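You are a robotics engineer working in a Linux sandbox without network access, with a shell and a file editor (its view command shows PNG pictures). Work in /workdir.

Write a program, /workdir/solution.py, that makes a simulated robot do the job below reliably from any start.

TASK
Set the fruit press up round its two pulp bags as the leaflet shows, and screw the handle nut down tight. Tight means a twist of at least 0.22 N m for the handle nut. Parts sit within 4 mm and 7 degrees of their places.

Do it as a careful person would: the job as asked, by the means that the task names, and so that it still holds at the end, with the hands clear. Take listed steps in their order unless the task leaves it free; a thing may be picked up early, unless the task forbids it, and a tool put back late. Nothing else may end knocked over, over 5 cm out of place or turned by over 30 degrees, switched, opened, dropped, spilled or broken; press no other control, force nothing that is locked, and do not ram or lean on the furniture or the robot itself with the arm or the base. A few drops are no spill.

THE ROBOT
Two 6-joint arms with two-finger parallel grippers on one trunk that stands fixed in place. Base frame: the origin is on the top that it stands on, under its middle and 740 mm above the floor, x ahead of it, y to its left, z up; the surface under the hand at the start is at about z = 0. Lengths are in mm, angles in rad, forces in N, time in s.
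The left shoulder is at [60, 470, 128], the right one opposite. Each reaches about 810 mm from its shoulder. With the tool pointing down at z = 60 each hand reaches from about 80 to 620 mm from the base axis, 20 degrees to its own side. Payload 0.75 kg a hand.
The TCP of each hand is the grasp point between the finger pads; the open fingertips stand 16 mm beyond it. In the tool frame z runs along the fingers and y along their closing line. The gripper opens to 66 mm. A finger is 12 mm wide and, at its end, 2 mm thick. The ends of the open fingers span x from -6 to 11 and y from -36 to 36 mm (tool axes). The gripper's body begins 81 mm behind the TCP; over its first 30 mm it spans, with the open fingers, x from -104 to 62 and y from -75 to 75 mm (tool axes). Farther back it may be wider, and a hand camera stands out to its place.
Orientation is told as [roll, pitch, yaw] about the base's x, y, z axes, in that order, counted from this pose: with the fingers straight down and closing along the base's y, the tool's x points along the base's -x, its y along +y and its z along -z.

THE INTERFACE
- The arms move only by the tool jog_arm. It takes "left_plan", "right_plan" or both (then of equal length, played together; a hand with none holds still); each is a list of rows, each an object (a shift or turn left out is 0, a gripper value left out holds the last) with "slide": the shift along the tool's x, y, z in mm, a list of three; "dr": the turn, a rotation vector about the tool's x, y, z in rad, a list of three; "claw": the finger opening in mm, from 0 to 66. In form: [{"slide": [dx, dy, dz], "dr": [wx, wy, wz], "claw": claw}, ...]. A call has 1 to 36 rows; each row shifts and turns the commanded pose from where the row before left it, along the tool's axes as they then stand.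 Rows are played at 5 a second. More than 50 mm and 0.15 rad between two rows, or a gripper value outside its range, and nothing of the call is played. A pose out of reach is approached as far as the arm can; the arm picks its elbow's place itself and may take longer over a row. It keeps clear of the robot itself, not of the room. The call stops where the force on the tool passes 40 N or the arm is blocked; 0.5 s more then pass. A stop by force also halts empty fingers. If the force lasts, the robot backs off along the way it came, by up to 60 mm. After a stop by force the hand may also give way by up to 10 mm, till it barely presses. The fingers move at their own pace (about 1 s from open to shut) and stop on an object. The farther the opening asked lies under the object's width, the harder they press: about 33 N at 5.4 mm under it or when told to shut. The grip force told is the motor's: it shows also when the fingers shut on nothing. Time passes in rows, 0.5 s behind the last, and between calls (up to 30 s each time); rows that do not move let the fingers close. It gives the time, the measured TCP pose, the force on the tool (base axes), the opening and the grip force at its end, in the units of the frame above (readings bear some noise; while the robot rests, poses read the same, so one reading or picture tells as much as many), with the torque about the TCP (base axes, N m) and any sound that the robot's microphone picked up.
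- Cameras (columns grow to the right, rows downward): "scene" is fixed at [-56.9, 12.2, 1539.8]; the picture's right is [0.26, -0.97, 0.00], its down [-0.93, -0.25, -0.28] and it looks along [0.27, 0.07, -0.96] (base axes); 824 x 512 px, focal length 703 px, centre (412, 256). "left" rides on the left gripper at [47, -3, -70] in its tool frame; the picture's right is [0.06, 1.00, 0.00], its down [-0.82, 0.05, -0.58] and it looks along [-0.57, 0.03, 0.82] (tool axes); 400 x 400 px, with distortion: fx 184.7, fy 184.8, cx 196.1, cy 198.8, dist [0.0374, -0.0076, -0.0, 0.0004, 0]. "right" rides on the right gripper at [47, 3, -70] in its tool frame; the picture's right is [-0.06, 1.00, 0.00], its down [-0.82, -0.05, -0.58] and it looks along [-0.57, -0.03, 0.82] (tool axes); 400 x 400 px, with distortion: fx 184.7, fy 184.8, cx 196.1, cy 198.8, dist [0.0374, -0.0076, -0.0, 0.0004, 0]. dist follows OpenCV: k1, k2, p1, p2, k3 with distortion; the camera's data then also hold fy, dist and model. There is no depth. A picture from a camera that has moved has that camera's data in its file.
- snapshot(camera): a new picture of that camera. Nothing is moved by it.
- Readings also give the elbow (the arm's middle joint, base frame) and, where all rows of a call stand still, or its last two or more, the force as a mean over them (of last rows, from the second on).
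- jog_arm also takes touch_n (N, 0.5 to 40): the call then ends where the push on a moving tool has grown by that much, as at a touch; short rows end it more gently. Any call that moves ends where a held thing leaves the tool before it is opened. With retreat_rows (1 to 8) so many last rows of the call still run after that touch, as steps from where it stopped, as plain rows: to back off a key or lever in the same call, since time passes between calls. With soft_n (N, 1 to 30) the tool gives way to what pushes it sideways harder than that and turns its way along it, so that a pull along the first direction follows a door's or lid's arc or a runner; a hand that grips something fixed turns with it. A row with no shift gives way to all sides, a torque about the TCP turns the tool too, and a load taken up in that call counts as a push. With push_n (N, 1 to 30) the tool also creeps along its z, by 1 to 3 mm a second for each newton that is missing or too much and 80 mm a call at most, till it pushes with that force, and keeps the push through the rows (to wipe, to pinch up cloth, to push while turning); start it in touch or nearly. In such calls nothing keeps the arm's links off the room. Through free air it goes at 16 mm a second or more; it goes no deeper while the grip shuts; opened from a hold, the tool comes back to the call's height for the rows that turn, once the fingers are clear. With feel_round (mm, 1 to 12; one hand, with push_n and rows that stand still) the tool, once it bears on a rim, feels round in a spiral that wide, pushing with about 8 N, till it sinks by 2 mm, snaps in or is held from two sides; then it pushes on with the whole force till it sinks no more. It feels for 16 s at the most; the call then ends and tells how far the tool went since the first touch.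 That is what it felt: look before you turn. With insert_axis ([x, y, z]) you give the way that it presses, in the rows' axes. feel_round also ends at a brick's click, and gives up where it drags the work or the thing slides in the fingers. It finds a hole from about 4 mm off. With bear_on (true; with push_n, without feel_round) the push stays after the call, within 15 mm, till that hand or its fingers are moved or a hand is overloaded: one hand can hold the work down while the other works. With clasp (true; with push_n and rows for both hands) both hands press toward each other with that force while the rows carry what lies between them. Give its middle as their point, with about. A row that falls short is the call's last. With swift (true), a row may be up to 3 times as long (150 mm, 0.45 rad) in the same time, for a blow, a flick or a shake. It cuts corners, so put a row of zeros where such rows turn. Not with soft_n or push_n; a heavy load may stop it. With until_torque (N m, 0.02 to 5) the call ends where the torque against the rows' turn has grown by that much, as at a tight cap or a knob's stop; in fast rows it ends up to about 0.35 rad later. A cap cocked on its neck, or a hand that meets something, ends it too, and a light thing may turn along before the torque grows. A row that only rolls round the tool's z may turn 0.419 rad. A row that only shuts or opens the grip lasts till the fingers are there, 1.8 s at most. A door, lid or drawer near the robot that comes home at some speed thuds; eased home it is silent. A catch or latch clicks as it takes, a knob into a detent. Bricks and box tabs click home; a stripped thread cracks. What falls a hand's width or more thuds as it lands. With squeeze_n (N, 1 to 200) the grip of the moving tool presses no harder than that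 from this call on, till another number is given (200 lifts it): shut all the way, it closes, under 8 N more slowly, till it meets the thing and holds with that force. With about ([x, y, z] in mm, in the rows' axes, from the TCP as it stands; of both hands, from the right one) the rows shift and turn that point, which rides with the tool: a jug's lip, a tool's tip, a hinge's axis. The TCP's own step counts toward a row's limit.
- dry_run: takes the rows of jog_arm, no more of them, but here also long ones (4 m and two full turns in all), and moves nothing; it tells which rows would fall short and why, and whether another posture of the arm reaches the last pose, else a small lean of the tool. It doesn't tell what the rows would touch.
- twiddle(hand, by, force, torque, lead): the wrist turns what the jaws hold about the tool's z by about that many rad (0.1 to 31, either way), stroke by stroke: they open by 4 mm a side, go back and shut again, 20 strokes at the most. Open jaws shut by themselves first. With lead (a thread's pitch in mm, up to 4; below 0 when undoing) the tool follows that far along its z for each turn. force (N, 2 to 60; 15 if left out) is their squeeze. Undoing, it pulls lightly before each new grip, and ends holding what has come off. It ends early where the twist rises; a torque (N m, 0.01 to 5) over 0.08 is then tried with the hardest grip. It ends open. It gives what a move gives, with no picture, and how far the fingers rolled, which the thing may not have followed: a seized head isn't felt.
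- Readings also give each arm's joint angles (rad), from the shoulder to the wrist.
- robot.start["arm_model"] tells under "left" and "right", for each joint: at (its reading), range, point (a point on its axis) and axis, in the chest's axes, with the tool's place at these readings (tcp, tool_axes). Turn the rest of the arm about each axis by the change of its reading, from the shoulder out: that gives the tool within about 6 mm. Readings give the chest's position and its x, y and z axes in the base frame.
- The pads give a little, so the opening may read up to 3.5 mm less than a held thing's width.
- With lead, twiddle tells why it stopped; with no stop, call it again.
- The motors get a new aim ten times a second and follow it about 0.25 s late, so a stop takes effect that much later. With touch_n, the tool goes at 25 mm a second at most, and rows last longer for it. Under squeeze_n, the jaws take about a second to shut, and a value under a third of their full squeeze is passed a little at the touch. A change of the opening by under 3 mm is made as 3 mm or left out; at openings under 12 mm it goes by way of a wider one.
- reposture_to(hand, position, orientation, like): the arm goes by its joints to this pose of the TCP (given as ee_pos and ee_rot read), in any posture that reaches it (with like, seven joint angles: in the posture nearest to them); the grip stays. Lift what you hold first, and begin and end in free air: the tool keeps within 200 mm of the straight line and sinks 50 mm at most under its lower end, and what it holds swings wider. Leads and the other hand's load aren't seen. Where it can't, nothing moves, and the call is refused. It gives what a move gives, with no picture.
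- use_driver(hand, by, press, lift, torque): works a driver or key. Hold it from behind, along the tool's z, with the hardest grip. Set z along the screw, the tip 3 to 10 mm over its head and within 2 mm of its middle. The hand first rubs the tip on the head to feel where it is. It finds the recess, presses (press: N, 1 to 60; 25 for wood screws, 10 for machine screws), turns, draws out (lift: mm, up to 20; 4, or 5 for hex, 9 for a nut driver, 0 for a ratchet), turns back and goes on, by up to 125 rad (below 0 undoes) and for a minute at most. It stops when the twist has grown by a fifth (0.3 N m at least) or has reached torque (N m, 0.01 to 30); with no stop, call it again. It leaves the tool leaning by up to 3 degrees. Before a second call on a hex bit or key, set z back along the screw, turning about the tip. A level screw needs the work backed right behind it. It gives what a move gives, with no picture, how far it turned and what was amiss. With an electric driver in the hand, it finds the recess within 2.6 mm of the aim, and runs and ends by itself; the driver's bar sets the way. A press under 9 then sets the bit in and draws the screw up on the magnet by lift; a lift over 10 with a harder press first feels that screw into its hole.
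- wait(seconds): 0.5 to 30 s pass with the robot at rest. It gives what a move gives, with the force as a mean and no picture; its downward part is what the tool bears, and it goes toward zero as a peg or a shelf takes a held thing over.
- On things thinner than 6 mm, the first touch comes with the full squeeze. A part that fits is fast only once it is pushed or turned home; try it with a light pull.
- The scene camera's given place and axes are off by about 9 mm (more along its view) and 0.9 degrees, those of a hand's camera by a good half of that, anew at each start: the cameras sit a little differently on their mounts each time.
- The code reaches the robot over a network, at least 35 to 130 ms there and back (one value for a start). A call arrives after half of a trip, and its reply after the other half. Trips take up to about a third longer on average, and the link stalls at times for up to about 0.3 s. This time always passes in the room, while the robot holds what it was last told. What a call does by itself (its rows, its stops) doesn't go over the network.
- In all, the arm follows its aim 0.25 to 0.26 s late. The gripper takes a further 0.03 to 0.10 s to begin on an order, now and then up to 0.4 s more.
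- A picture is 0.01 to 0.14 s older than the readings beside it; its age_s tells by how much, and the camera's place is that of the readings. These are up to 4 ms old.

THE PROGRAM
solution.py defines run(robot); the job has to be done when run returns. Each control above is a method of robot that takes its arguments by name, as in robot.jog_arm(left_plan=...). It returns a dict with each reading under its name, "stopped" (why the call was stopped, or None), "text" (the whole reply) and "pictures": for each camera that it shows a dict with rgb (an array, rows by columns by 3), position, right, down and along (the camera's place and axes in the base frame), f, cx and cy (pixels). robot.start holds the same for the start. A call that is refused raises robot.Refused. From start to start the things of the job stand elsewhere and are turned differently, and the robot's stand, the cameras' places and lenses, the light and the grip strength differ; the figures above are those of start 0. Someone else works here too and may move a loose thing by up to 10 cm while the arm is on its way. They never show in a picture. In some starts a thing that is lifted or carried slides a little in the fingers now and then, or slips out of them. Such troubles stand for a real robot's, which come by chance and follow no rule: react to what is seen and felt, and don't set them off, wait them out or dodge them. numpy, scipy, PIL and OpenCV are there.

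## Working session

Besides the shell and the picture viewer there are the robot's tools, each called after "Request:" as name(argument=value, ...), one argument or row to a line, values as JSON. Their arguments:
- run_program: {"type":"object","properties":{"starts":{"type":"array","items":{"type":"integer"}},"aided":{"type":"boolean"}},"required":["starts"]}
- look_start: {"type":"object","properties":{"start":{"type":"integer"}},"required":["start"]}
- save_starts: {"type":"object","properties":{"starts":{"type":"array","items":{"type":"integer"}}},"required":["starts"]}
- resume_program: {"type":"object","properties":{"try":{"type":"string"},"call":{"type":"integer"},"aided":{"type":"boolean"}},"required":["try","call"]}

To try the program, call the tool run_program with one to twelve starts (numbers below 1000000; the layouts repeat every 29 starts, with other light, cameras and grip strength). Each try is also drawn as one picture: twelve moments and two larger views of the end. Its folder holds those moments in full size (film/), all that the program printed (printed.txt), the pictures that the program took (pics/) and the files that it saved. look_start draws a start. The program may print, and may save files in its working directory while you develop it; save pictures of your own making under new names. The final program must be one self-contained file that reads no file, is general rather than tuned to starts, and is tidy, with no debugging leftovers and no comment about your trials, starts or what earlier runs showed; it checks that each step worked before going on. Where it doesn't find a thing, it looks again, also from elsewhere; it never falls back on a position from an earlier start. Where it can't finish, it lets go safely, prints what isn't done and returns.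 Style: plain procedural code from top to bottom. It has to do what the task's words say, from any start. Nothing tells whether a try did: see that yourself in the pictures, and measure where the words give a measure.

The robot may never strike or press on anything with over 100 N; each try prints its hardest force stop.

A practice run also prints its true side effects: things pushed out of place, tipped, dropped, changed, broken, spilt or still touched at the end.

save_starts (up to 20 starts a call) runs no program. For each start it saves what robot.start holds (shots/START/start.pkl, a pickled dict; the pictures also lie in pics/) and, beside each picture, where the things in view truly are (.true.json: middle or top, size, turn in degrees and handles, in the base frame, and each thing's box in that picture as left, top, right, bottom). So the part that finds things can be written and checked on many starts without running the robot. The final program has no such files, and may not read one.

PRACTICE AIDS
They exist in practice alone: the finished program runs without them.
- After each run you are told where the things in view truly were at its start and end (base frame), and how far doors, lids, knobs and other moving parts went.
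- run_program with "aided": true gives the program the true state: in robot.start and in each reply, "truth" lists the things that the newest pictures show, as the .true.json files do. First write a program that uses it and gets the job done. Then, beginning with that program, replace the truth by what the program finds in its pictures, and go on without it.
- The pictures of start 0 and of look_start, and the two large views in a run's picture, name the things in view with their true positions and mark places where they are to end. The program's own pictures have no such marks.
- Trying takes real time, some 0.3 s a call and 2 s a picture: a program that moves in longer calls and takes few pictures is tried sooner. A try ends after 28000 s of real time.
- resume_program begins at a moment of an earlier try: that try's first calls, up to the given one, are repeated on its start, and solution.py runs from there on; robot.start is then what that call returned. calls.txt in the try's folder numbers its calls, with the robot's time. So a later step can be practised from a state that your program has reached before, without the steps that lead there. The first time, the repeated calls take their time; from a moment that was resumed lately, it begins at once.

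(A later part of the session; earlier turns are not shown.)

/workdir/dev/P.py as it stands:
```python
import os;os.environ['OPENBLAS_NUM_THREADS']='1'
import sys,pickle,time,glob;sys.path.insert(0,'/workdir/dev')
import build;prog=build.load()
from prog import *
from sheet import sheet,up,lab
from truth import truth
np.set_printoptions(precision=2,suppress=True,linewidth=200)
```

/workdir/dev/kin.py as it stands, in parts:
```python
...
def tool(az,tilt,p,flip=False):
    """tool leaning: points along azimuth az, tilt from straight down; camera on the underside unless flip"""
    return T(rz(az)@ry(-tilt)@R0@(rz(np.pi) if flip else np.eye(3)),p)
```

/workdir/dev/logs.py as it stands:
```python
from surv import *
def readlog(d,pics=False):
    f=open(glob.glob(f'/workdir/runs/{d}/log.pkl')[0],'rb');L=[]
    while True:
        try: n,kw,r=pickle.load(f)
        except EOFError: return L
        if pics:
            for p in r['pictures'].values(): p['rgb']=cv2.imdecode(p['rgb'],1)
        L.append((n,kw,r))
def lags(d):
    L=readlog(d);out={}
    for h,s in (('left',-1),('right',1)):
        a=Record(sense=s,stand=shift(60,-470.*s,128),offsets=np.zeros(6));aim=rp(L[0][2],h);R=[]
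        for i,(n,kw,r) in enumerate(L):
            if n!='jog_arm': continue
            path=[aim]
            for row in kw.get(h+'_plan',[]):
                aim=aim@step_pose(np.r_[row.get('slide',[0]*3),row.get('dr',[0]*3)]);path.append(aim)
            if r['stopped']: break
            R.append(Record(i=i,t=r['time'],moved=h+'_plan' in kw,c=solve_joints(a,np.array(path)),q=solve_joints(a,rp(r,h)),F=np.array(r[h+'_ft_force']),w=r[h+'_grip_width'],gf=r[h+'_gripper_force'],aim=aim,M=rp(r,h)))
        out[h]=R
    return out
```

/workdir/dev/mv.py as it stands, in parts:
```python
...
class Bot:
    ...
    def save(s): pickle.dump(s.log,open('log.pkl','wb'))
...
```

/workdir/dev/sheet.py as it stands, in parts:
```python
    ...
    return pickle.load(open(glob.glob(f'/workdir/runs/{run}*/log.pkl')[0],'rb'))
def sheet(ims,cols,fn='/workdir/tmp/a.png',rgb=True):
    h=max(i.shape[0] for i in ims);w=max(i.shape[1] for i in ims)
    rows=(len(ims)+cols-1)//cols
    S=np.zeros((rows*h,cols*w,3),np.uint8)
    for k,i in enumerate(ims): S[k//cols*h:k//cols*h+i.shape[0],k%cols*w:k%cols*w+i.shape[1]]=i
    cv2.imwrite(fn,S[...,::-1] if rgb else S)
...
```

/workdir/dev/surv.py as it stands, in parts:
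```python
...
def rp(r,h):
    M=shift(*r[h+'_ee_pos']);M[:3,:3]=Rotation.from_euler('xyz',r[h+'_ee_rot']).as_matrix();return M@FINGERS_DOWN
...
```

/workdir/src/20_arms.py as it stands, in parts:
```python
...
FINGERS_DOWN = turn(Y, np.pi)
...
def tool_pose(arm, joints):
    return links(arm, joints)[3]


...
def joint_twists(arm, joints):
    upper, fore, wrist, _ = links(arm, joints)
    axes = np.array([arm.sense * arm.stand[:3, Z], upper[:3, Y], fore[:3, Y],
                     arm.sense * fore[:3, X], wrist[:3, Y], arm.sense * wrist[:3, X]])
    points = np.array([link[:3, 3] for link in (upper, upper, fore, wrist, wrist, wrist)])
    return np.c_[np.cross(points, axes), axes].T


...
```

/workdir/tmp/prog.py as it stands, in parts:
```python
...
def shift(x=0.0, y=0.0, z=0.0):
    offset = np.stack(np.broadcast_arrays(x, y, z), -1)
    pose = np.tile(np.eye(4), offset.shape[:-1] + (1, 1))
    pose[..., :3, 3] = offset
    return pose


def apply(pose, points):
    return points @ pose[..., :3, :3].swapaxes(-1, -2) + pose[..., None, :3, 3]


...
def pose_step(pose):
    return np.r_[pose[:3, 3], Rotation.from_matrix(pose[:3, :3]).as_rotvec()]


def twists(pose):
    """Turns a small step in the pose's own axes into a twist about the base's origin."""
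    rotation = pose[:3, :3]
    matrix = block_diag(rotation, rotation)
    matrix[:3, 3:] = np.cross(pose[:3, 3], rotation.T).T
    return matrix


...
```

View /workdir/start0/pics/000_scene.png

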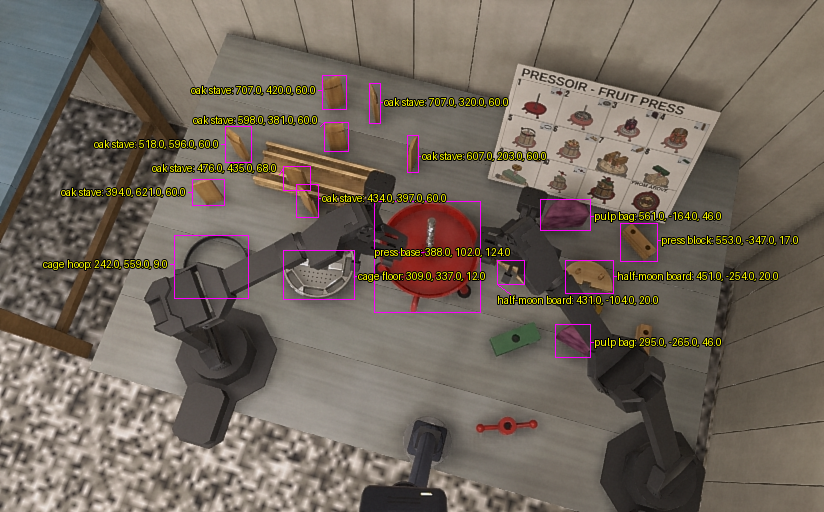

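```bash
cd /workdir && cat runs/012_start6/trace.txt; sed -n 1,75p runs/012_start4/trace.txt; cat dev/surv.py | head -40
```

```text
[1 3]    glide 81 err [-0.5 -1.1 -3.7] F [ 2.8 -3.   3.4]
[2 5]    glide 80 err [-0.3  0.5 -1.5] F [0.8 2.3 1.3]
[53 128] ==== MOVE 1 floor right final tilt 30 w 17 from [284. 129.] to [ 398. -100.] cpu 33
[53 128]    route 57 pts mingap 28
[55 170] travel right err 8.4
[55 170]    route 43 pts mingap 60
[56 174] travel left err 8.6
[57 174] locate (-3.6 0.7 1.1 | 0.1 -0.1 0.0) sup 0.81 merit 0.80 n 1217
[58 176]    glide 31 err [-2.8  1.1 -6.6] F [0.7 8.  0.1]
[59 177]    glide 25 err [0.7 1.7 9.9] F [-0.4  0.1  1.3]
[60 178]    glide 10 err [ 0.2 -0.6 -0.1] F [-0.1 -5.1 -0.3]
[60 178] settle 1 calls 0.7
[61 179] fingers 0 -> 17.6
[62 181]    glide 38 err [ -1.3  -2.3 -12.5] F [-1.3 -2.4 -4.9]
[62 181]    route 70 pts mingap 10
[1 3]    glide 80 err [-1.1 -0.4 -2.6] F [ 2.  -1.9  1.2]
[2 5]    glide 80 err [ 0.9  0.4 -3.4] F [3.  2.7 2. ]
[53 126] ==== MOVE 1 floor left final tilt 30 w 17 from [169. 199.] to [397. -17.] cpu 34
[53 126]    route 64 pts mingap 44
[54 164] travel left err 4.5
[54 164]    route 33 pts mingap 60
[55 171] travel right err 3.6
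[56 171] locate (-1.8 0.1 1.8 | 0.1 0.1 0.0) sup 0.88 merit 0.87 n 1255
[57 173]    glide 37 err [ 0.   0.3 -0.2] F [-0.6  0.5  0.2]
[58 175]    glide 29 err [0.3 0.1 0.7] F [-0.5 -0.3  0.7]
[58 175] settle 0 calls 0.8
[59 176] fingers 0 -> 17.7
[60 178]    glide 38 err [-0.3  3.4 -4.2] F [ 0.9  0.  -6.7]
[60 178]    route 63 pts mingap 10
[62 189] travel left err 6.3
[64 189] fit (0.2 -2.0 -0.1 | -0.2 0.3 0.2) sup 0.86 n 1523 views 0.87/1374(-0.2 -2.1 0.4 | 0.1 0.0 0.0) 0.55/796(0.6 -0.3 0.3 | 0.2 0.1 -0.0)
[65 190]    glide 8 err [ 2.3 -0.3 -9.1] F [ 6.2 -5.7 -1.6]
[66 191]    glide 9 err [-0.6 -0.3 -2.4] F [ 1.2 -1.4 -5.8]
[67 192]    glide 2 err [-0.6 -0.2 -1.4] F [ 2.7 -3.8 -3.5]
[67 192] settle 3 calls 2.0
[69 201]    glide 204 err [ 1.6 -4.3 16.8] F [ 0.5  0.6 -3.2]
[70 202]    glide 16 err [-0.5 -0.2 -0.1] F [-0.2  0.8 -3. ]
[70 202] settle 1 calls 1.0
[72 202] fit (0.0 0.6 -1.3 | 0.6 -0.3 0.1) sup 0.75 n 1940 views 0.78/1681(0.0 -2.6 1.3 | -0.4 -0.1 -0.1) 0.62/1150(0.6 -0.6 -0.1 | 0.1 0.1 -0.0)
[73 203]    glide 2 err [-1.5 -0.5 -0.5] F [-1.4  0.7 -3.3]
[74 204]    glide 2 err [-1.2  0.8 -1. ] F [-2.6  3.2 -5.2]
[75 204]    glide 1 err [ 1.7 -1.1  0.9] F [-1.1  0.8 -3.9]
[76 205]    glide 2 err [ 0.  -0.6  0.2] F [ 1.7 -1.7 -3.7]
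[76 205] settle 4 calls 0.8
[77 206]    glide 9 err [0.  0.  0.8] F [-0.4 -0.3 -3.1]
[78 208]    glide 6 err [ 0.4 -0.8  3.2] F [-2.5  3.4  3.5]
[78 208] lower True (0.5 -1.3 1.7 | -0.4 -0.1 -0.1)
[79 208] fingers 28.0 -> 27.6
[80 210]    glide 55 err [-1.  -0.7 -4.9] F [ 2.4 -2.6 -1.3]
[82 210] CHECK (-0.5 1.3 -0.3 | 0.9 0.1 0.1) sup 0.73 n 1897 views 0.74/1907(0.5 -1.1 1.5 | -0.2 -0.2 -0.0) 0.60/1299(0.6 -0.6 0.5 | 0.1 0.0 0.0)
[82 210] seated (0.0 -0.1 1.4 | 0.5 -0.0 0.0)
[82 210] ==== MOVE 2 bag right final tilt 30 w 39 from [ 551. -220.] to [429. -17.] cpu 35
[82 210]    route 32 pts mingap 46
[83 218] travel right err 3.4
[83 218]    route 23 pts mingap 38
[84 222] travel left err 6.2
[85 222] locate (-0.1 -0.3 0.3 | -0.1 -0.1 -0.1) sup 0.92 merit 0.89 n 110
[86 224]    glide 39 err [1.2 0.8 2.4] F [-0.6 -1.7  0.1]
[87 226]    glide 34 err [ 0.8 -0.9  0.8] F [0.7 0.5 1.1]
[88 226]    glide 1 err [-0.3  0.3 -1.1] F [-4.  -0.9  0.3]
[89 227]    glide 1 err [ 0.3  0.8 -2.6] F [3.8 1.2 0.7]
[90 228]    glide 3 err [-0.5 -1.  -3.5] F [ 4.4  1.3 -0.6]
[91 229]    glide 4 err [-0.7  0.1 -0.4] F [ 0.8  0.5 -1.7]
[91 229] settle 4 calls 0.8
[92 230] fingers 0 -> 39.9
[93 232]    glide 38 err [-1.9 -2.9 -9.3] F [ 2.6  0.7 -5.7]
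[93 232]    route 24 pts mingap 18
[94 235] travel right err 7.2
[96 235] fit (2.4 1.4 -1.5 | 0.4 -0.9 -0.5) sup 0.92 n 227 views 0.68/1080(0.1 -2.0 -0.2 | -0.1 0.2 0.1) 0.60/1425(0.5 -0.5 1.3 | -0.1 0.1 -0.1)
[97 236]    glide 5 err [0.3 2.4 0.5] F [-5.1 -3.3 -4.6]
[98 237]    glide 3 err [ 1.2 -0.3 -4.9] F [ 4.2  3.4 -1.4]
[99 238]    glide 5 err [-0.9 -2.5 -7.6] F [ 1.5 -0.3 -3.8]
[100 239]    glide 7 err [1.  0.9 0.8] F [ 2.1  0.6 -3.9]
[100 239] settle 4 calls 1.7
[101 242]    glide 37 err [0.1 0.5 1.7] F [ 5.2  4.  -2.4]
[102 242]    glide 2 err [-0.8  0.  -0.1] F [ 1.5  0.7 -1.9]
[102 242] settle 1 calls 0.9
[104 242] fit (-1.0 -0.6 -0.6 | -0.8 -0.2 0.6) sup 0.79 n 241 views 0.75/1055(-1.5 -2.2 0.5 | -0.2 0.4 0.0) 0.55/1280(1.2 -0.7 1.1 | -0.0 -0.0 -0.0)
[105 244]    glide 3 err [-0.2  0.   0.3] F [ 1.   0.9 -3.8]
[105 244] settle 1 calls 0.6
[107 244] fit (0.1 0.1 0.1 | 0.0 0.1 0.1) sup 0.81 n 240 views 0.75/1043(-1.2 -2.3 0.4 | -0.1 0.3 -0.0) 0.55/1286(1.1 -0.6 1.1 | 0.0 -0.0 0.0)
[108 245]    glide 2 err [2.6 0.9 0.9] F [ 3.7  1.8 -2.6]
[109 246]    glide 3 err [-0.  -1.7 -2. ] F [ 2.3  1.5 -3.8]
[110 246]    glide 2 err [0.2 0.2 0.4] F [ 0.3  1.1 -4.5]
[110 246] settle 3 calls 0.6
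[111 248]    glide 9 err [1.2 1.1 3.7] F [ 2.   1.4 -2.2]
[112 249]    glide 5 err [-0.5  0.6  1.1] F [ 1.7  0.8 -2.3]
[113 250]    glide 4 err [0.1 0.2 1.3] F [ 1.3  1.  -2.6]
[114 256] jiggle z 63.2
[115 257]    glide 4 err [-0.9  0.3  0.3] F [ 2.   2.3 -3.2]
from P import *
def world(L):
    w=Record(shapes={k:v.make() for k,v in KINDS.items()},things=[],arms=[])
    for l,(name,s) in zip(L,(('left',-1),('right',1))):
        p=l['pic'];r=l['r']
        arm=Record(name=name,sense=s,stand=shift(60,-470.*s,128),offsets=np.zeros(6),errors=np.zeros(18),opening=66.,lens=Record(fx=p['f'],fy=p['fy'],cx=p['cx'],cy=p['cy'],k1=p['dist'][0],k2=p['dist'][1]))
        arm.told=Record(sense=s,stand=arm.stand,offsets=np.zeros(6),mount=inv(rp(r,name))@camera_pose(p));arm.mount=mount_from_fingers(arm,p['rgb'],r[name+'_grip_width'])
        rgb=p['rgb'][:150].reshape(-1,3).astype(np.float32);arm.white=np.median(rgb[likeness(['grey'],rgb,np.array([128,120,108.]))[0]>.3],0)
        w.arms.append(arm)
    return w
def rp(r,h):
    M=shift(*r[h+'_ee_pos']);M[:3,:3]=Rotation.from_euler('xyz',r[h+'_ee_rot']).as_matrix();return M@FINGERS_DOWN
def views(w,L,tags=('survey',)):
    V=[]
    for l in L:
        if l['tag'] in tags and l['cam']!='scene':
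            for a in w.arms: a.joints=solve_joints(a.told,rp(l['r'],a.name));a.opening=l['r'][a.name+'_grip_width']
            V.append(make_view(w,w.arms[l['cam']=='right'],l['pic']))
    return V
def draw(v,things,f=2,box=None,mask=True):
    im=v.rgb.copy()
    if mask: im[...,2][v.near<4000]=np.minimum(im[...,2][v.near<4000].astype(int)+50,255)
    x0,y0,x1,y1=box or (0,0,400,400);im=up(im[y0:y1,x0:x1],f)
    for t in things:
        p=edge_points(v,t,things)
        for u in project(v.lens,apply(inv(v.pose)@t.pose,p.points)): cv2.circle(im,tuple(np.round(((u-[x0,y0]+.5)*f-.5)*8).astype(int)),6,(0,255,255),-1,cv2.LINE_AA,3)
    return im
KIND={'press base':('base',90),'cage floor':('floor',90),'oak stave':('stave',90),'cage hoop':('hoop',90),'pulp bag':('bag',90),'half-moon board':('board',90),'press block':('block',90)}
def true_things(w,s,doubt=None):
    T=[]
    for t in truth(s):
        if t['name'] not in KIND: continue
        k,d=KIND[t['name']]
        pose=shift(t['centre'][0],t['centre'][1],max(0,t['foot_top_z'][0]))@turn(Z,(t['yaw']+d)*DEG)
        if k=='bag': pose=pose@shift(-0.75)
        if k=='base': pose=pose@shift(3.2)
        T.append(make_thing(w,k,pose,spread(.4,.4,.2,.01,.01,.5) if doubt is None else doubt))
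    return T

def compare(w,s):
```

```bash
cd /workdir && cat dev/plot.py | head -30; cat > tmp/w1.py <<'E'
import sys;sys.path.insert(0,'dev')
from logs import *
D={}
for s in (0,3,4,6):
    o=lags(f'012_start{s}')
    for h in o: D[s,h]=o[h]
pickle.dump(D,open('tmp/lag.pkl','wb'))
for k,R in D.items(): print(k,len(R),sum(r.moved for r in R))
np.set_printoptions(precision=1,suppress=True,linewidth=200)
R=D[4,'right']
prev=None
for r in R[:140]:
    if r.moved and prev is not None and r.i>80:
        print(r.i,len(r.c)-1,'q',(r.q[[1,2,4]]*100).round(),'dc',(r.c[-1]-r.c[0])*1000,'dq',(r.q-prev.q)*1000,'lag',(r.c[-1]-r.q)*1000,'w',r.w)
    prev=r
E
python tmp/w1.py
```

```text
import numpy as np,cv2
def plot(series,w=600,h=260,title=''):
    im=np.full((h,w,3),255,np.uint8);X=np.concatenate([np.asarray(s[0],float) for s in series]);Y=np.concatenate([np.asarray(s[1],float) for s in series])
    x0,x1,y0,y1=X.min(),X.max()+1e-9,Y.min(),Y.max()+1e-9
    P=lambda x,y:(int(45+(x-x0)/(x1-x0)*(w-55)),int(h-20-(y-y0)/(y1-y0)*(h-40)))
    for y in np.linspace(y0,y1,6): cv2.line(im,P(x0,y),P(x1,y),(225,225,225));cv2.putText(im,'%.1f'%y,(0,P(x0,y)[1]+4),0,.38,(0,0,0))
    for x in np.linspace(x0,x1,6): cv2.putText(im,'%.0f'%x,(P(x,y0)[0]-10,h-4),0,.38,(0,0,0))
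    for (x,y),c in zip(series,[(220,0,0),(0,0,220),(0,160,0),(200,0,200),(0,160,160),(0,0,0)]*3):
        p=[P(a,b) for a,b in zip(x,y)];cv2.polylines(im,[np.array(p)],False,c,1,cv2.LINE_AA)
        for u in p: cv2.circle(im,u,2,c,-1)
    cv2.putText(im,title,(60,12),0,.45,(0,0,0));return im
(0, 'left') 294 209
(0, 'right') 294 85
(3, 'left') 248 168
(3, 'right') 248 80
(4, 'left') 340 212
(4, 'right') 340 128
(6, 'left') 39 16
(6, 'right') 39 23
83 32 q [ 42. 133. 123.] dc [-284.9  418.8 -616.5 -629.8  392.8 3410.6] dq [-291.8  421.1 -620.7 -616.8  396.6 3398.8] lag [  7.1   6.2   4.1 -10.4  -9.6   5.1] w 50.1
86 4 q [ 47. 137. 113.] dc [ 39.2  52.5  28.1   2.2 -94.8  -1.7] dq [ 41.   47.5  30.    4.3 -94.4  -1. ] lag [  4.5   9.5   0.5 -11.8  -9.6   4.2] w 50.1
87 6 q [ 52. 138. 106.] dc [ 28.7  54.2  12.4   7.9 -67.1  -5.2] dq [ 29.1  50.1  16.2   5.6 -74.1  -3.7] lag [ 4.1 13.6 -3.4 -9.5 -2.6  2.7] w 50.1
88 1 q [ 53. 137. 107.] dc [  0.6   3.4 -15.    2.9  12.6  -2. ] dq [ 0.6  9.2 -9.7  2.1 15.7 -2.7] lag [ 4.1  7.9 -8.6 -8.6 -5.7  3.4] w 50.1
89 1 q [ 53. 138. 106.] dc [ -0.2 -21.9  19.1   0.7 -15.4   4.5] dq [ 0.8  1.3  3.9  2.7 -9.3  3.7] lag [  3.1 -15.3   6.6 -10.7 -11.8   4.2] w 50.1
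90 1 q [ 53. 138. 106.] dc [-3.4 -7.1  3.  -8.   0.7 -6.6] dq [-0.5 -3.4  6.3 -7.7 -2.7 -2. ] lag [  0.2 -19.1   3.3 -10.9  -8.4  -0.4] w 50.1
91 1 q [ 52. 138. 106.] dc [ -0.2  -3.8 -15.2  11.8   8.2  -1.1] dq [ 0.2 -4.4 -1.   6.   2.7 -4. ] lag [ -0.3 -18.5 -10.8  -5.1  -3.    2.5] w 50.1
92 1 q [ 52. 138. 107.] dc [0. 0. 0. 0. 0. 0.] dq [-1.2 -1.9 -3.4  6.1  2.8 -2.6] lag [  0.9 -16.6  -7.5 -11.2  -5.8   5.1] w 39.9
93 6 q [ 49. 132. 115.] dc [  1.1 -37.3 -68.8 -33.4  92.   63.8] dq [ -0.5 -26.7 -60.2 -34.5  85.9  67.8] lag [  2.4 -27.1 -16.  -10.1   0.3   1.1] w 39.9
94 13 q [ 60.  91. 132.] dc [ 424.   135.4 -392.2 -103.5  154.3  317.1] dq [ 420.4  104.5 -412.4 -107.7  165.9  320.8] lag [  6.    3.8   4.2  -5.8 -11.4  -2.6] w 39.9
97 3 q [ 63.  87. 135.] dc [-11.8  28.6 -44.8  30.3  36.6   0.5] dq [ -1.7  31.4 -39.2  17.1  33.2   2.1] lag [-4.   1.1 -1.4  7.4 -8.  -4.2] w 39.9
98 1 q [ 63.  88. 135.] dc [ -4.7 -22.2  25.2   4.6  -8.6   2.4] dq [-9.   2.8 13.7 10.8 -5.4 -2.6] lag [  0.3 -24.   10.    1.3 -11.2   0.8] w 39.9
99 2 q [ 63.  89. 135.] dc [  7.4  -9.   -5.4 -12.5   8.8   4.4] dq [  3.7  -1.1   5.5 -10.3   4.2  11.5] lag [  4.  -32.   -0.8  -1.   -6.6  -6.2] w 39.9
100 2 q [ 63.  87. 135.] dc [  0.7  -8.4 -12.6  10.1  -7.6 -12.8] dq [  0.8  -5.3 -12.6   4.   -1.3  -9.2] lag [  3.9 -35.1  -0.9   5.1 -13.   -9.8] w 39.9
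101 10 q [ 52. 112. 121.] dc [  37.6 -106.6  260.     6.4 -141.1  -23. ] dq [  39.2 -111.   249.4    4.2 -142.3  -28.2] lag [  2.3 -30.7   9.7   7.3 -11.8  -4.6] w 39.9
102 1 q [ 51. 113. 120.] dc [-4.9 17.4  0.1  3.   5.9  9.1] dq [-2.4 -1.1  8.8  6.8 -4.3  4.2] lag [ -0.2 -12.3   1.    3.5  -1.5   0.2] w 39.9
105 2 q [ 51. 113. 120.] dc [ -6.8  -0.4   2.6  12.3 -15.7 -10.2] dq [-5.1 -0.5  1.6 10.3 -4.5 -9.2] lag [ -1.9 -12.1   2.1   5.5 -12.8  -0.8] w 39.9
108 1 q [ 51. 113. 119.] dc [-2.1 -5.5  3.   1.4 -7.3  7.8] dq [ -3.5  -0.5   2.6   5.  -10.2   2.3] lag [ -0.5 -17.1   2.4   1.9  -9.9   4.7] w 39.9
109 1 q [ 51. 115. 119.] dc [  7.5 -12.8   5.3 -13.1   8.2   5.9] dq [ 3.5 -3.9 10.9 -9.7  0.5 12.2] lag [  3.6 -26.   -3.1  -1.4  -2.3  -1.6] w 39.9
110 1 q [ 51. 114. 119.] dc [  1.    3.6 -17.6   8.9   1.8 -10.4] dq [ 0.5 -0.3 -4.7  4.3  0.2 -9. ] lag [  4.1 -22.1 -16.1   3.1  -0.7  -3.1] w 39.9
111 4 q [ 51. 116. 116.] dc [ -0.1  16.6  35.8   5.2 -30.8 -12.9] dq [  0.2   0.8  18.6   4.6 -24.7 -10.9] lag [ 3.8 -6.2  1.1  3.7 -6.9 -5. ] w 39.9
112 2 q [ 51. 118. 115.] dc [ -0.    2.3  14.    3.3 -14.7  -7.8] dq [  1.2  -0.3  15.6   3.9 -15.9  -8.8] lag [ 2.6 -3.6 -0.4  3.1 -5.7 -4. ] w 39.9
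113 2 q [ 51. 119. 114.] dc [ -0.    2.   10.8   2.7 -11.6  -6.2] dq [  0.   -0.6  11.7   2.9 -12.6  -6. ] lag [ 2.6 -1.  -1.3  2.9 -4.7 -4.3] w 39.9
114 28 q [ 51. 118. 114.] dc [  0.1 -16.1   0.4  -5.9  -0.2   3.9] dq [ 0.7  2.  -3.2 -5.8  3.  -1.3] lag [  2.  -19.1   2.3   2.7  -7.8   1. ] w 39.9
115 2 q [ 51. 120. 113.] dc [ 0.1 11.1  8.9  8.4 -9.8 -9.3] dq [  1.6  -0.2  11.7   2.  -11.   -4.3] lag [ 0.4 -7.9 -0.5  9.1 -6.6 -4.1] w 39.9
116 2 q [ 51. 119. 113.] dc [ 0.   8.9  8.1  2.2 -9.  -4.9] dq [-0.2  0.7 -0.7  5.  -2.3 -1.7] lag [  0.6   0.3   8.3   6.3 -13.4  -7.3] w 39.9
117 28 q [ 52. 120. 112.] dc [  0.  -16.3   0.6  -6.   -0.3   3.9] dq [-1.6  3.9  5.2  0.7 -6.2 -5.4] lag [  2.2 -19.9   3.6  -0.3  -7.4   2. ] w 39.9
118 1 q [ 51. 120. 112.] dc [0. 0. 0. 0. 0. 0.] dq [ 0.9 -2.8  1.7 -0.1 -2.8  5.4] lag [  1.3 -17.1   1.9  -0.3  -4.6  -3.4] w 50.1
119 7 q [ 42. 119. 123.] dc [-48.6 -86.4 -28.1  -5.3 118.1   4.6] dq [-47.3 -87.5 -12.1   0.6 111.5  -3.5] lag [  0.1 -15.9 -14.1  -6.1   2.1   4.8] w 50.1
122 16 q [ 11. 180. 100.] dc [-811.2 -289.5  619.6   88.3 -240.8 -210.5] dq [-817.8 -315.4  611.4   98.8 -228.9 -216.9] lag [  6.6   9.9  -5.9 -16.7  -9.8  11.2] w 50.1
125 4 q [ 18. 182.  87.] dc [  57.1   76.    12.9  -24.2 -121.3   40.3] dq [  57.4   72.4   18.8  -15.8 -126.5   36.9] lag [  6.3  11.  -10.6 -26.3  -5.3  15.9] w 50.1
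126 5 q [ 25. 182.  81.] dc [ 30.2  69.4  -4.4  25.1 -70.4 -17.8] dq [ 31.3  67.8  -0.1  13.8 -66.   -7.7] lag [  5.2  12.6 -14.9 -14.9  -9.8   5.8] w 50.1
127 1 q [ 25. 182.  80.] dc [0. 0. 0. 0. 0. 0.] dq [ 1.   2.3 -0.8 -0.7 -4.   1.6] lag [  4.2  10.3 -14.  -14.2  -5.8   4.1] w 39.6
128 6 q [ 22. 176.  90.] dc [  1.3 -69.2 -68.5 -56.7 105.4  80.5] dq [ -1.2 -37.8 -60.7 -48.4 101.   68.1] lag [  6.7 -21.1 -21.8 -22.6  -1.4  16.6] w 39.6
129 22 q [ 27. 146. 105.] dc [ 922.    82.1 -275.9 -123.2  143.2  263.9] dq [ 930.7   51.5 -297.  -157.6  147.3  289.3] lag [-2.   9.4 -0.8 11.8 -5.5 -8.8] w 39.6
132 3 q [ 27. 147. 105.] dc [-22.1 -24.1  14.6  55.4  -1.3 -41.7] dq [-17.7   3.1  14.3  53.9  -4.8 -41.3] lag [ -6.4 -17.8  -0.5  13.3  -2.   -9.2] w 39.6
133 2 q [ 27. 147. 106.] dc [ 4.  -9.3 -5.  -3.  11.9  7.6] dq [-1.  -4.3 -1.1  3.6 15.7  2.2] lag [ -1.4 -22.7  -4.4   6.7  -5.9  -3.8] w 39.6
134 1 q [ 26. 147. 104.] dc [  2.1  -5.    1.5  -7.6 -15.9   1.4] dq [  1.2  -5.8   0.5  -2.8 -18.    1. ] lag [ -0.5 -21.9  -3.4   1.9  -3.8  -3.4] w 39.6
135 1 q [ 26. 148. 106.] dc [ 0.9  5.6 -1.9 -1.4 14.3  0.5] dq [-0.1 -1.6  1.5 -2.5 11.4  1.6] lag [  0.6 -14.6  -6.7   3.   -0.9  -4.6] w 39.6
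136 7 q [ 33. 141. 105.] dc [-51.5  95.8 -68.4  31.8  -9.9 -68. ] dq [-46.3  72.1 -62.4  28.1  -3.3 -62.2] lag [ -4.5   9.1 -12.7   6.7  -7.5 -10.3] w 39.6
137 2 q [ 34. 142. 105.] dc [-2.3 11.7 15.1 -9.5 -2.1 -2. ] dq [-0.8  9.3  4.5 -5.6 -7.7 -7.1] lag [-6.  11.5 -2.2  2.8 -1.9 -5.2] w 39.6
138 1 q [ 35. 142. 106.] dc [-1.5  2.1 -5.4  8.2 11.4  8.9] dq [-1.4  4.5  0.4  5.4 11.2  4.9] lag [-6.   9.1 -7.9  5.6 -1.7 -1.1] w 39.6
139 1 q [ 35. 142. 105.] dc [ -0.1 -14.7  -7.1  -9.  -12.1  -0.1] dq [-2.9  0.5 -1.2  0.7 -5.  -0.2] lag [ -3.1  -6.1 -13.7  -4.1  -8.7  -1. ] w 39.6
142 1 q [ 35. 142. 105.] dc [-0.8 -7.6 13.5 11.7 -7.2 -8.1] dq [-0.8 -0.5  0.1  0.6 -2.  -0.9] lag [ -3.1 -13.2  -0.3   7.  -13.9  -8.2] w 39.6
143 1 q [ 35. 142. 104.] dc [ 6.1 -4.2  4.7  1.8 -4.3  5.1] dq [ 1.8  1.  -0.1  2.2 -7.1  3.3] lag [  1.2 -18.4   4.5   6.6 -11.   -6.3] w 39.6
144 1 q [ 35. 142. 105.] dc [ 1.2 -5.2  4.8 -2.1  8.9 -6.1] dq [ 3.1 -1.   7.3 -1.   3.  -4. ] lag [ -0.7 -22.6   1.9   5.5  -5.1  -8.4] w 39.6
145 1 q [ 34. 142. 105.] dc [ -4.9  -4.4 -14.3   2.6  -0.3   5.8] dq [ 0.5 -5.4  0.1 -0.   0.9  5.7] lag [ -6.1 -21.6 -12.6   8.2  -6.4  -8.3] w 39.6
146 1 q [ 34. 142. 104.] dc [-2.3  7.4 -3.1  0.8 -5.7 -7.7] dq [-3.2 -1.3 -7.4  2.1 -1.8 -2.6] lag [ -5.2 -12.9  -8.3   6.9 -10.3 -13.3] w 39.6
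147 1 q [ 34. 143. 104.] dc [ 3.9 12.8 15.9 -7.8  5.  -0.8] dq [  0.5   0.7   9.6  -2.1  -2.5 -10.8] lag [-1.8 -0.9 -2.1  1.2 -2.9 -3.3] w 39.6
148 4 q [ 34. 144. 102.] dc [ -0.    6.5  20.5  13.2 -29.5 -13.5] dq [  0.5  -0.8  16.    2.8 -23.8  -4.5] lag [ -2.3   6.5   2.4  11.6  -8.6 -12.3] w 39.6
149 2 q [ 34. 145. 101.] dc [  0.    2.8   8.3   3.1 -10.1  -5.7] dq [-0.8  0.3  6.7  3.4 -7.8 -6.9] lag [ -1.5   9.    4.   11.3 -10.9 -11. ] w 39.6
150 26 q [ 35. 145. 100.] dc [  0.  -14.   -2.6  -5.9  -0.3   3.9] dq [-2.2  7.4  5.2  8.5 -5.5 -9.6] lag [  0.8 -12.3  -3.8  -3.1  -5.6   2.5] w 39.6
151 3 q [ 35. 147.  99.] dc [ -0.1  19.3  17.3  11.8 -17.9 -14.4] dq [  1.2   1.4  11.8  -2.3 -15.4  -5.3] lag [-0.5  5.6  1.7 10.9 -8.1 -6.6] w 39.6
152 2 q [ 35. 147.  98.] dc [  0.    3.7   9.1   3.9 -11.5  -6.7] dq [  1.4   1.6   7.1   2.7 -11.1  -5.4] lag [-1.8  7.7  3.7 12.1 -8.6 -7.9] w 39.6
153 26 q [ 35. 147.  98.] dc [ -0.  -14.   -2.6  -6.   -0.2   3.9] dq [ 0.9  4.2  0.1 11.9 -0.1 -5.2] lag [ -2.7 -10.4   1.   -5.8  -8.6   1.2] w 39.6
154 1 q [ 35. 147.  98.] dc [0. 0. 0. 0. 0. 0.] dq [ 0.1  0.6 -1.6 -4.4  1.3  4. ] lag [ -2.8 -10.9   2.7  -1.4  -9.9  -2.7] w 50.4
155 7 q [ 25. 147. 109.] dc [ -49.  -101.2  -20.6  -13.1  125.2    8.3] dq [ -46.7 -102.3   -5.2  -14.7  109.2    9.9] lag [ -5.1  -9.9 -12.8   0.2   6.   -4.4] w 50.4
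158 23 q [-102.  212.  130.] dc [ -729.7 -1250.7   663.4  -403.3   190.9 -2262.7] dq [ -844.7 -1273.5   652.1  -313.5   209.8 -2356.5] lag [109.8  12.9  -1.4 -89.6 -12.9  89.3] w 50.4
160 22 q [ 12. 211.  66.] dc [ 1298.2  1143.2   -15.5 -1979.3  -638.2  2334.9] dq [ 1426.1  1143.6   -13.9 -2079.   -646.5  2431.8] lag [-0.7 11.7 -4.2 -5.8 -7.8  9.4] w 66.0
188 36 q [ 71.  99. 160.] dc [ -870.1   599.  -1137.3  3200.    955.6  -828.9] dq [ -873.3   584.5 -1110.9  3191.9   939.4  -826.2] lag [ -0.5  20.1 -25.9   0.9   5.7   6.3] w 66.0
189 2 q [ 79.  93. 161.] dc [  0.2  73.9 -48.5  -0.1   6.   -0. ] dq [  0.5  81.4 -61.5  -0.1  12.8   6.7] lag [ -0.8  12.6 -12.9   0.9  -1.1  -0.4] w 66.0
```

```bash
cd /workdir && cat > tmp/w2.py <<'E'
import sys;sys.path.insert(0,'dev')
from logs import *
D=pickle.load(open('tmp/lag.pkl','rb'))
rows=[]
for (s,h),R in D.items():
    a=Record(sense=-1 if h=='left' else 1,stand=shift(60,470.*(1 if h=='left' else -1),128),offsets=np.zeros(6))
    for p,r in zip(R,R[1:]):
        if not r.moved or len(r.c)<3: continue
        if r.q[1]<-.9: continue
        T=joint_twists(a,r.q);tool=tool_pose(a,r.q)
        lev=lambda pt:(T[:3].T+np.cross(T[3:].T,pt))[:,2]
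        lh=lev(apply(tool,np.array([0,0,-110.]))[0]);lt=lev(tool[:3,3]+[0,0,-30])
        load=0
        if r.gf>3: load=1 if abs(r.w-17.7)<2 else 2 if abs(r.w-39.8)<1 and r.gf<22 else 3
        for j in range(6):
            c=r.c[:,j];d=np.sign(c[-1]-c[-2]);k=len(c)-1
            while k>0 and np.sign(c[k]-c[k-1])==d: k-=1
            run=abs(c[-1]-c[k])
            rows.append((s,a.sense,j,d,run,(r.c[-1,j]-r.q[j])*1000,lh[j],lt[j],load,abs(c[-1]-c[-2])*1000,r.i,r.F[2]))
A=np.array(rows);np.save('tmp/lagA.npy',A)
ims=[]
for j in range(6):
    row=[]
    for s in (0,3,4):
        im=np.full((230,420,3),255,np.uint8)
        B=A[(A[:,0]==s)&(A[:,2]==j)&(A[:,4]>[.03,.06,.05,.05,.04,.04][j])]
        xr=[1,700,450,110,110,1][j]
        for y in range(-40,41,10): cv2.line(im,(0,int(115-y*2.8)),(420,int(115-y*2.8)),(220,220,220) if y else (120,120,120))
        for b in B:
            x=abs(b[6])/xr*400 if xr>1 else min(b[9]*15,410)
            col=[(0,0,0),(0,150,0),(200,0,200),(255,128,0)][int(b[8])]
            cv2.drawMarker(im,(int(x)+5,int(115-b[5]*2.8)),col,cv2.MARKER_CROSS if b[3]>0 else cv2.MARKER_SQUARE,6 if b[1]>0 else 4)
        cv2.putText(im,f'j{j} s{s}',(5,12),0,.45,(0,0,0));row.append(im)
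    ims.append(np.hstack(row))
cv2.imwrite('tmp/a.png',np.vstack(ims)[...,::-1])
E
python tmp/w2.py
```

```text
(no output)
```

View /workdir/tmp/a.png

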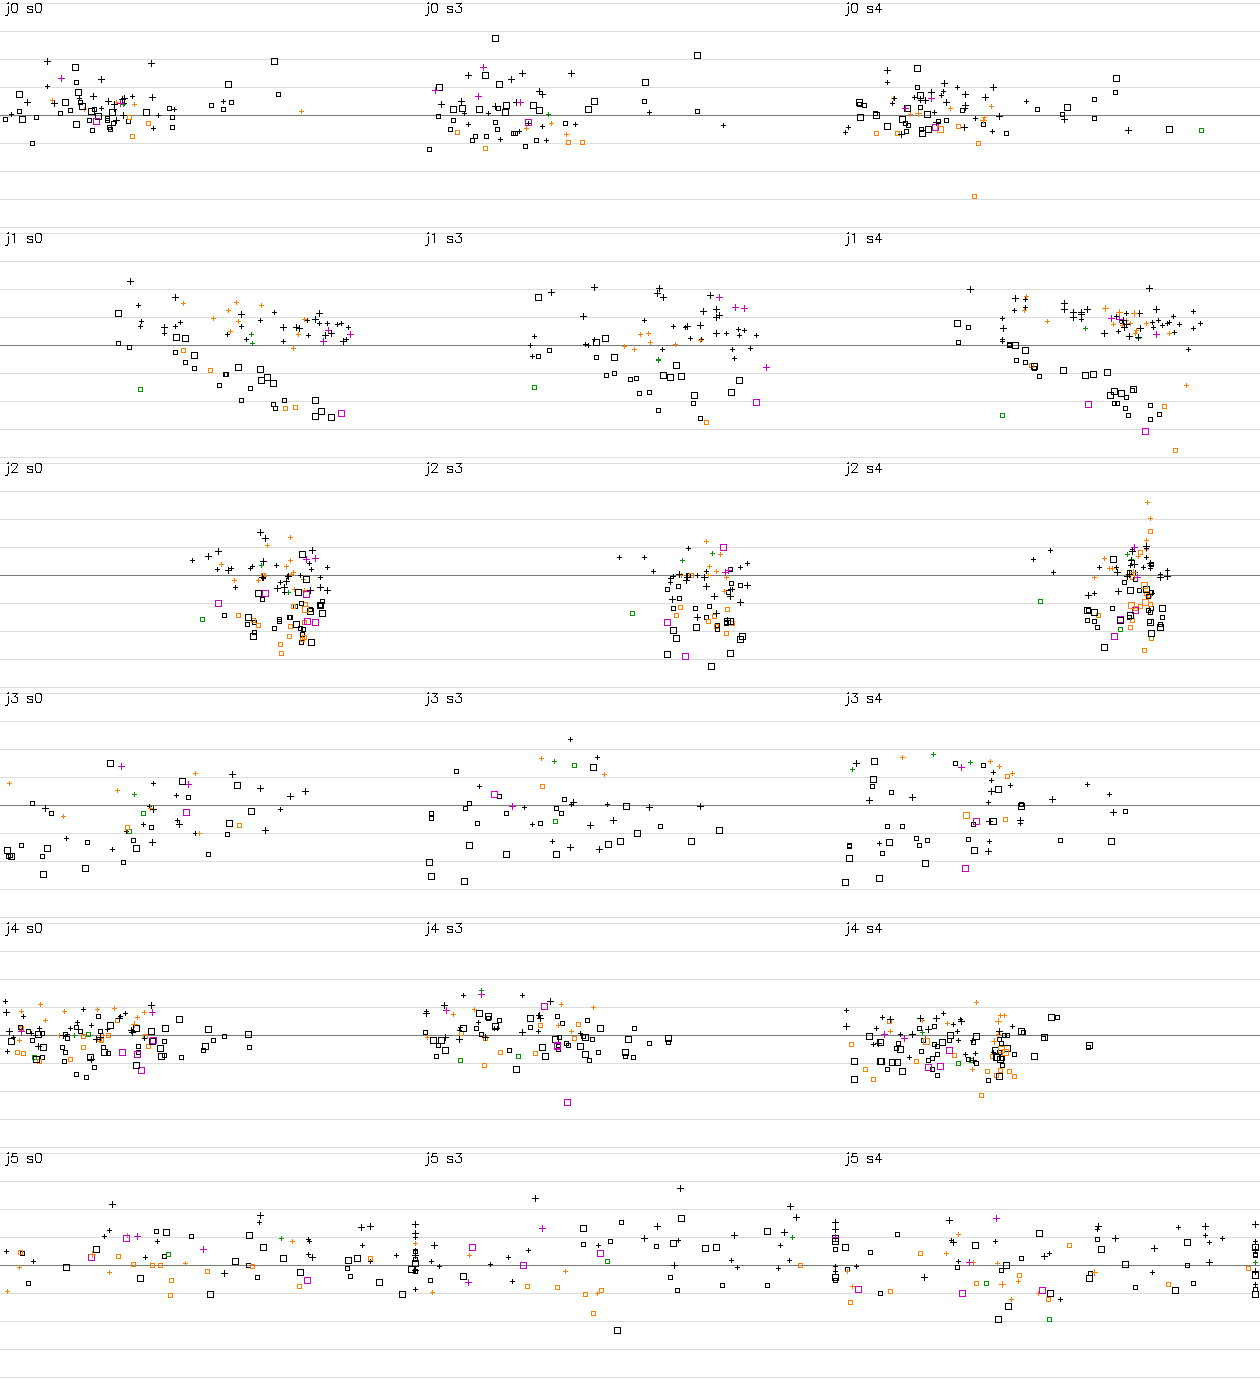

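```bash
cd /workdir && cat > tmp/w3.py <<'E'
import sys;sys.path.insert(0,'dev')
from logs import *
from scipy.optimize import least_squares
D=pickle.load(open('tmp/lag.pkl','rb'))
keys=[k for k in D if k[0]!=6]
data=[]
for n,(s,h) in enumerate(keys):
    R=D[s,h];a=Record(sense=-1 if h=='left' else 1,stand=shift(60,470.*(1 if h=='left' else -1),128),offsets=np.zeros(6))
    M0=rp(readlog(f'012_start{s}')[0][2],h);print(s,h,M0[:3,3],pose_step(M0@FINGERS_DOWN)[3:]*1000)
    for p,r in zip(R,R[1:]):
        if not r.moved or len(r.c)<3 or r.q[1]<-.9: continue
        T=joint_twists(a,r.q);tool=tool_pose(a,r.q)
        lev=lambda pt:(T[:3].T+np.cross(T[3:].T,pt))[:,2]
        lh=lev(apply(tool,np.array([0,0,-110.]))[0]);lt=lev(tool[:3,3]+[0,0,-30])
        load=0
        if r.gf>3: load=1 if abs(r.w-17.7)<2 else 2 if abs(r.w-39.8)<1 and r.gf<22 else 3
        Ji=inv(T)@twists(shift(*M0[:3,3]))
        for j in range(6):
            c=r.c[:,j];d=np.sign(c[-1]-c[-2]);k=len(c)-1
            while k>0 and np.sign(c[k]-c[k-1])==d: k-=1
            if abs(c[-1]-c[k])>[.02,.05,.04,.03,.03,.03][j]:
                data.append(np.r_[n,j,d,(r.c[-1,j]-r.q[j])*1000,lh[j],lt[j],load,abs(c[-1]-c[-2])*1000,r.i,Ji[j]*1000])
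A=np.array(data);n=A[:,0].astype(int);j=A[:,1].astype(int);d=A[:,2];load=A[:,6].astype(int)
def model(x):
    off=x[:36].reshape(6,6);a,b,e,v=x[36:60].reshape(4,6);m=np.r_[0,x[60:63]];c=np.array([0,1,x[63],x[64],x[65],0])
    lag=A[:,3]+(A[:,9:]*off[n]*[1,1,1,.001,.001,.001]).sum(1)
    return lag,(e[j]*A[:,4]+c[j]*m[load]*A[:,5])/100+d*(a[j]+b[j]*abs(A[:,4])/100+v[j]*np.minimum(A[:,7],30)/10)
x0=np.zeros(66);x0[60:]=1
f=least_squares(lambda x:np.r_[np.subtract(*model(x))/3,x[:36]*.1,x[36:]*.05],x0,loss='soft_l1');x=f.x
np.set_printoptions(precision=2,suppress=True,linewidth=200)
print(x[:36].reshape(6,6));print('a,b,e,v');print(x[36:60].reshape(4,6));print(x[60:])
lag,pr=model(x);r=lag-pr
for k in range(6): print(k,'rms %.1f med %.1f'%(r[j==k].std(),np.median(abs(r[j==k]))),[round(np.mean((r*d)[(j==k)&(n==i)]),1) for i in range(6)])
ims=[]
for k in range(6):
    row=[]
    for s in range(3):
        im=np.full((200,420,3),255,np.uint8)
        xr=[1,700,450,110,110,1][k]
        for y in range(-40,41,10): cv2.line(im,(0,int(100-y*2.8)),(420,int(100-y*2.8)),(220,220,220) if y else (120,120,120))
        for i in np.flatnonzero((j==k)&(n//2==s)):
            b=A[i];X=abs(b[4])/xr*400 if xr>1 else min(b[7]*15,410)
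            col=[(0,0,0),(0,150,0),(200,0,200),(255,128,0)][int(b[6])]
            cv2.drawMarker(im,(int(X)+5,int(100-lag[i]*2.8)),col,cv2.MARKER_CROSS if b[2]>0 else cv2.MARKER_SQUARE,6 if b[0]%2 else 4)
        cv2.putText(im,f'j{k} s{s}',(5,12),0,.45,(0,0,0));row.append(im)
    ims.append(np.hstack(row))
cv2.imwrite('tmp/a.png',np.vstack(ims)[...,::-1])
E
python tmp/w3.py
```

```text
0 left [289.  204.9 294.6] [12.    9.   -0.05]
0 right [346.  -70.4 254. ] [-14.03  10.96   5.08]
3 left [384.  393.2 284.8] [ 5.   14.   -0.03]
3 right [286.8 -32.5 253.5] [-16.02   7.96   5.06]
4 left [306.4 176.  255.5] [ 9.02 10.99 -3.05]
4 right [339.1 -97.5 254.7] [-13.03   8.95   7.06]
[[ -1.78   1.07   5.17 -12.86  -9.27   0.31]
 [ -0.53  -1.55   9.84  19.09 -13.45  -1.46]
 [ -1.18  -0.7    3.41  -5.11 -13.69  -1.88]
 [ -0.49  -2.59   9.46  19.8  -12.43  -1.85]
 [ -1.04   0.61   7.42 -14.59 -14.88   1.67]
 [ -1.69  -0.49  10.38  19.18 -12.94  -0.69]]
a,b,e,v
[[ 2.94 -1.5   1.65  0.55  1.59  0.97]
 [ 0.    2.83  1.48  4.36  0.82 -0.  ]
 [-0.    4.    2.46  7.72  3.93  0.  ]
 [ 0.03  1.73  1.69  1.05  1.3   0.93]]
[1.48 0.97 0.24 0.78 5.49 2.29]
0 rms 3.8 med 1.6 [np.float64(0.1), np.float64(0.2), np.float64(-0.3), np.float64(-0.5), np.float64(1.1), np.float64(0.3)]
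1 rms 3.6 med 2.3 [np.float64(0.4), np.float64(-1.3), np.float64(-0.9), np.float64(0.2), np.float64(0.3), np.float64(-0.0)]
2 rms 5.8 med 3.3 [np.float64(-0.0), np.float64(-1.3), np.float64(-0.8), np.float64(0.6), np.float64(0.0), np.float64(-0.6)]
3 rms 3.4 med 2.2 [np.float64(-0.1), np.float64(-0.4), np.float64(0.7), np.float64(-0.7), np.float64(-0.7), np.float64(1.3)]
4 rms 4.2 med 2.7 [np.float64(-0.0), np.float64(-0.7), np.float64(0.0), np.float64(0.7), np.float64(0.5), np.float64(-0.5)]
5 rms 4.6 med 3.2 [np.float64(-0.4), np.float64(-0.1), np.float64(0.1), np.float64(-0.5), np.float64(0.5), np.float64(-0.1)]
```

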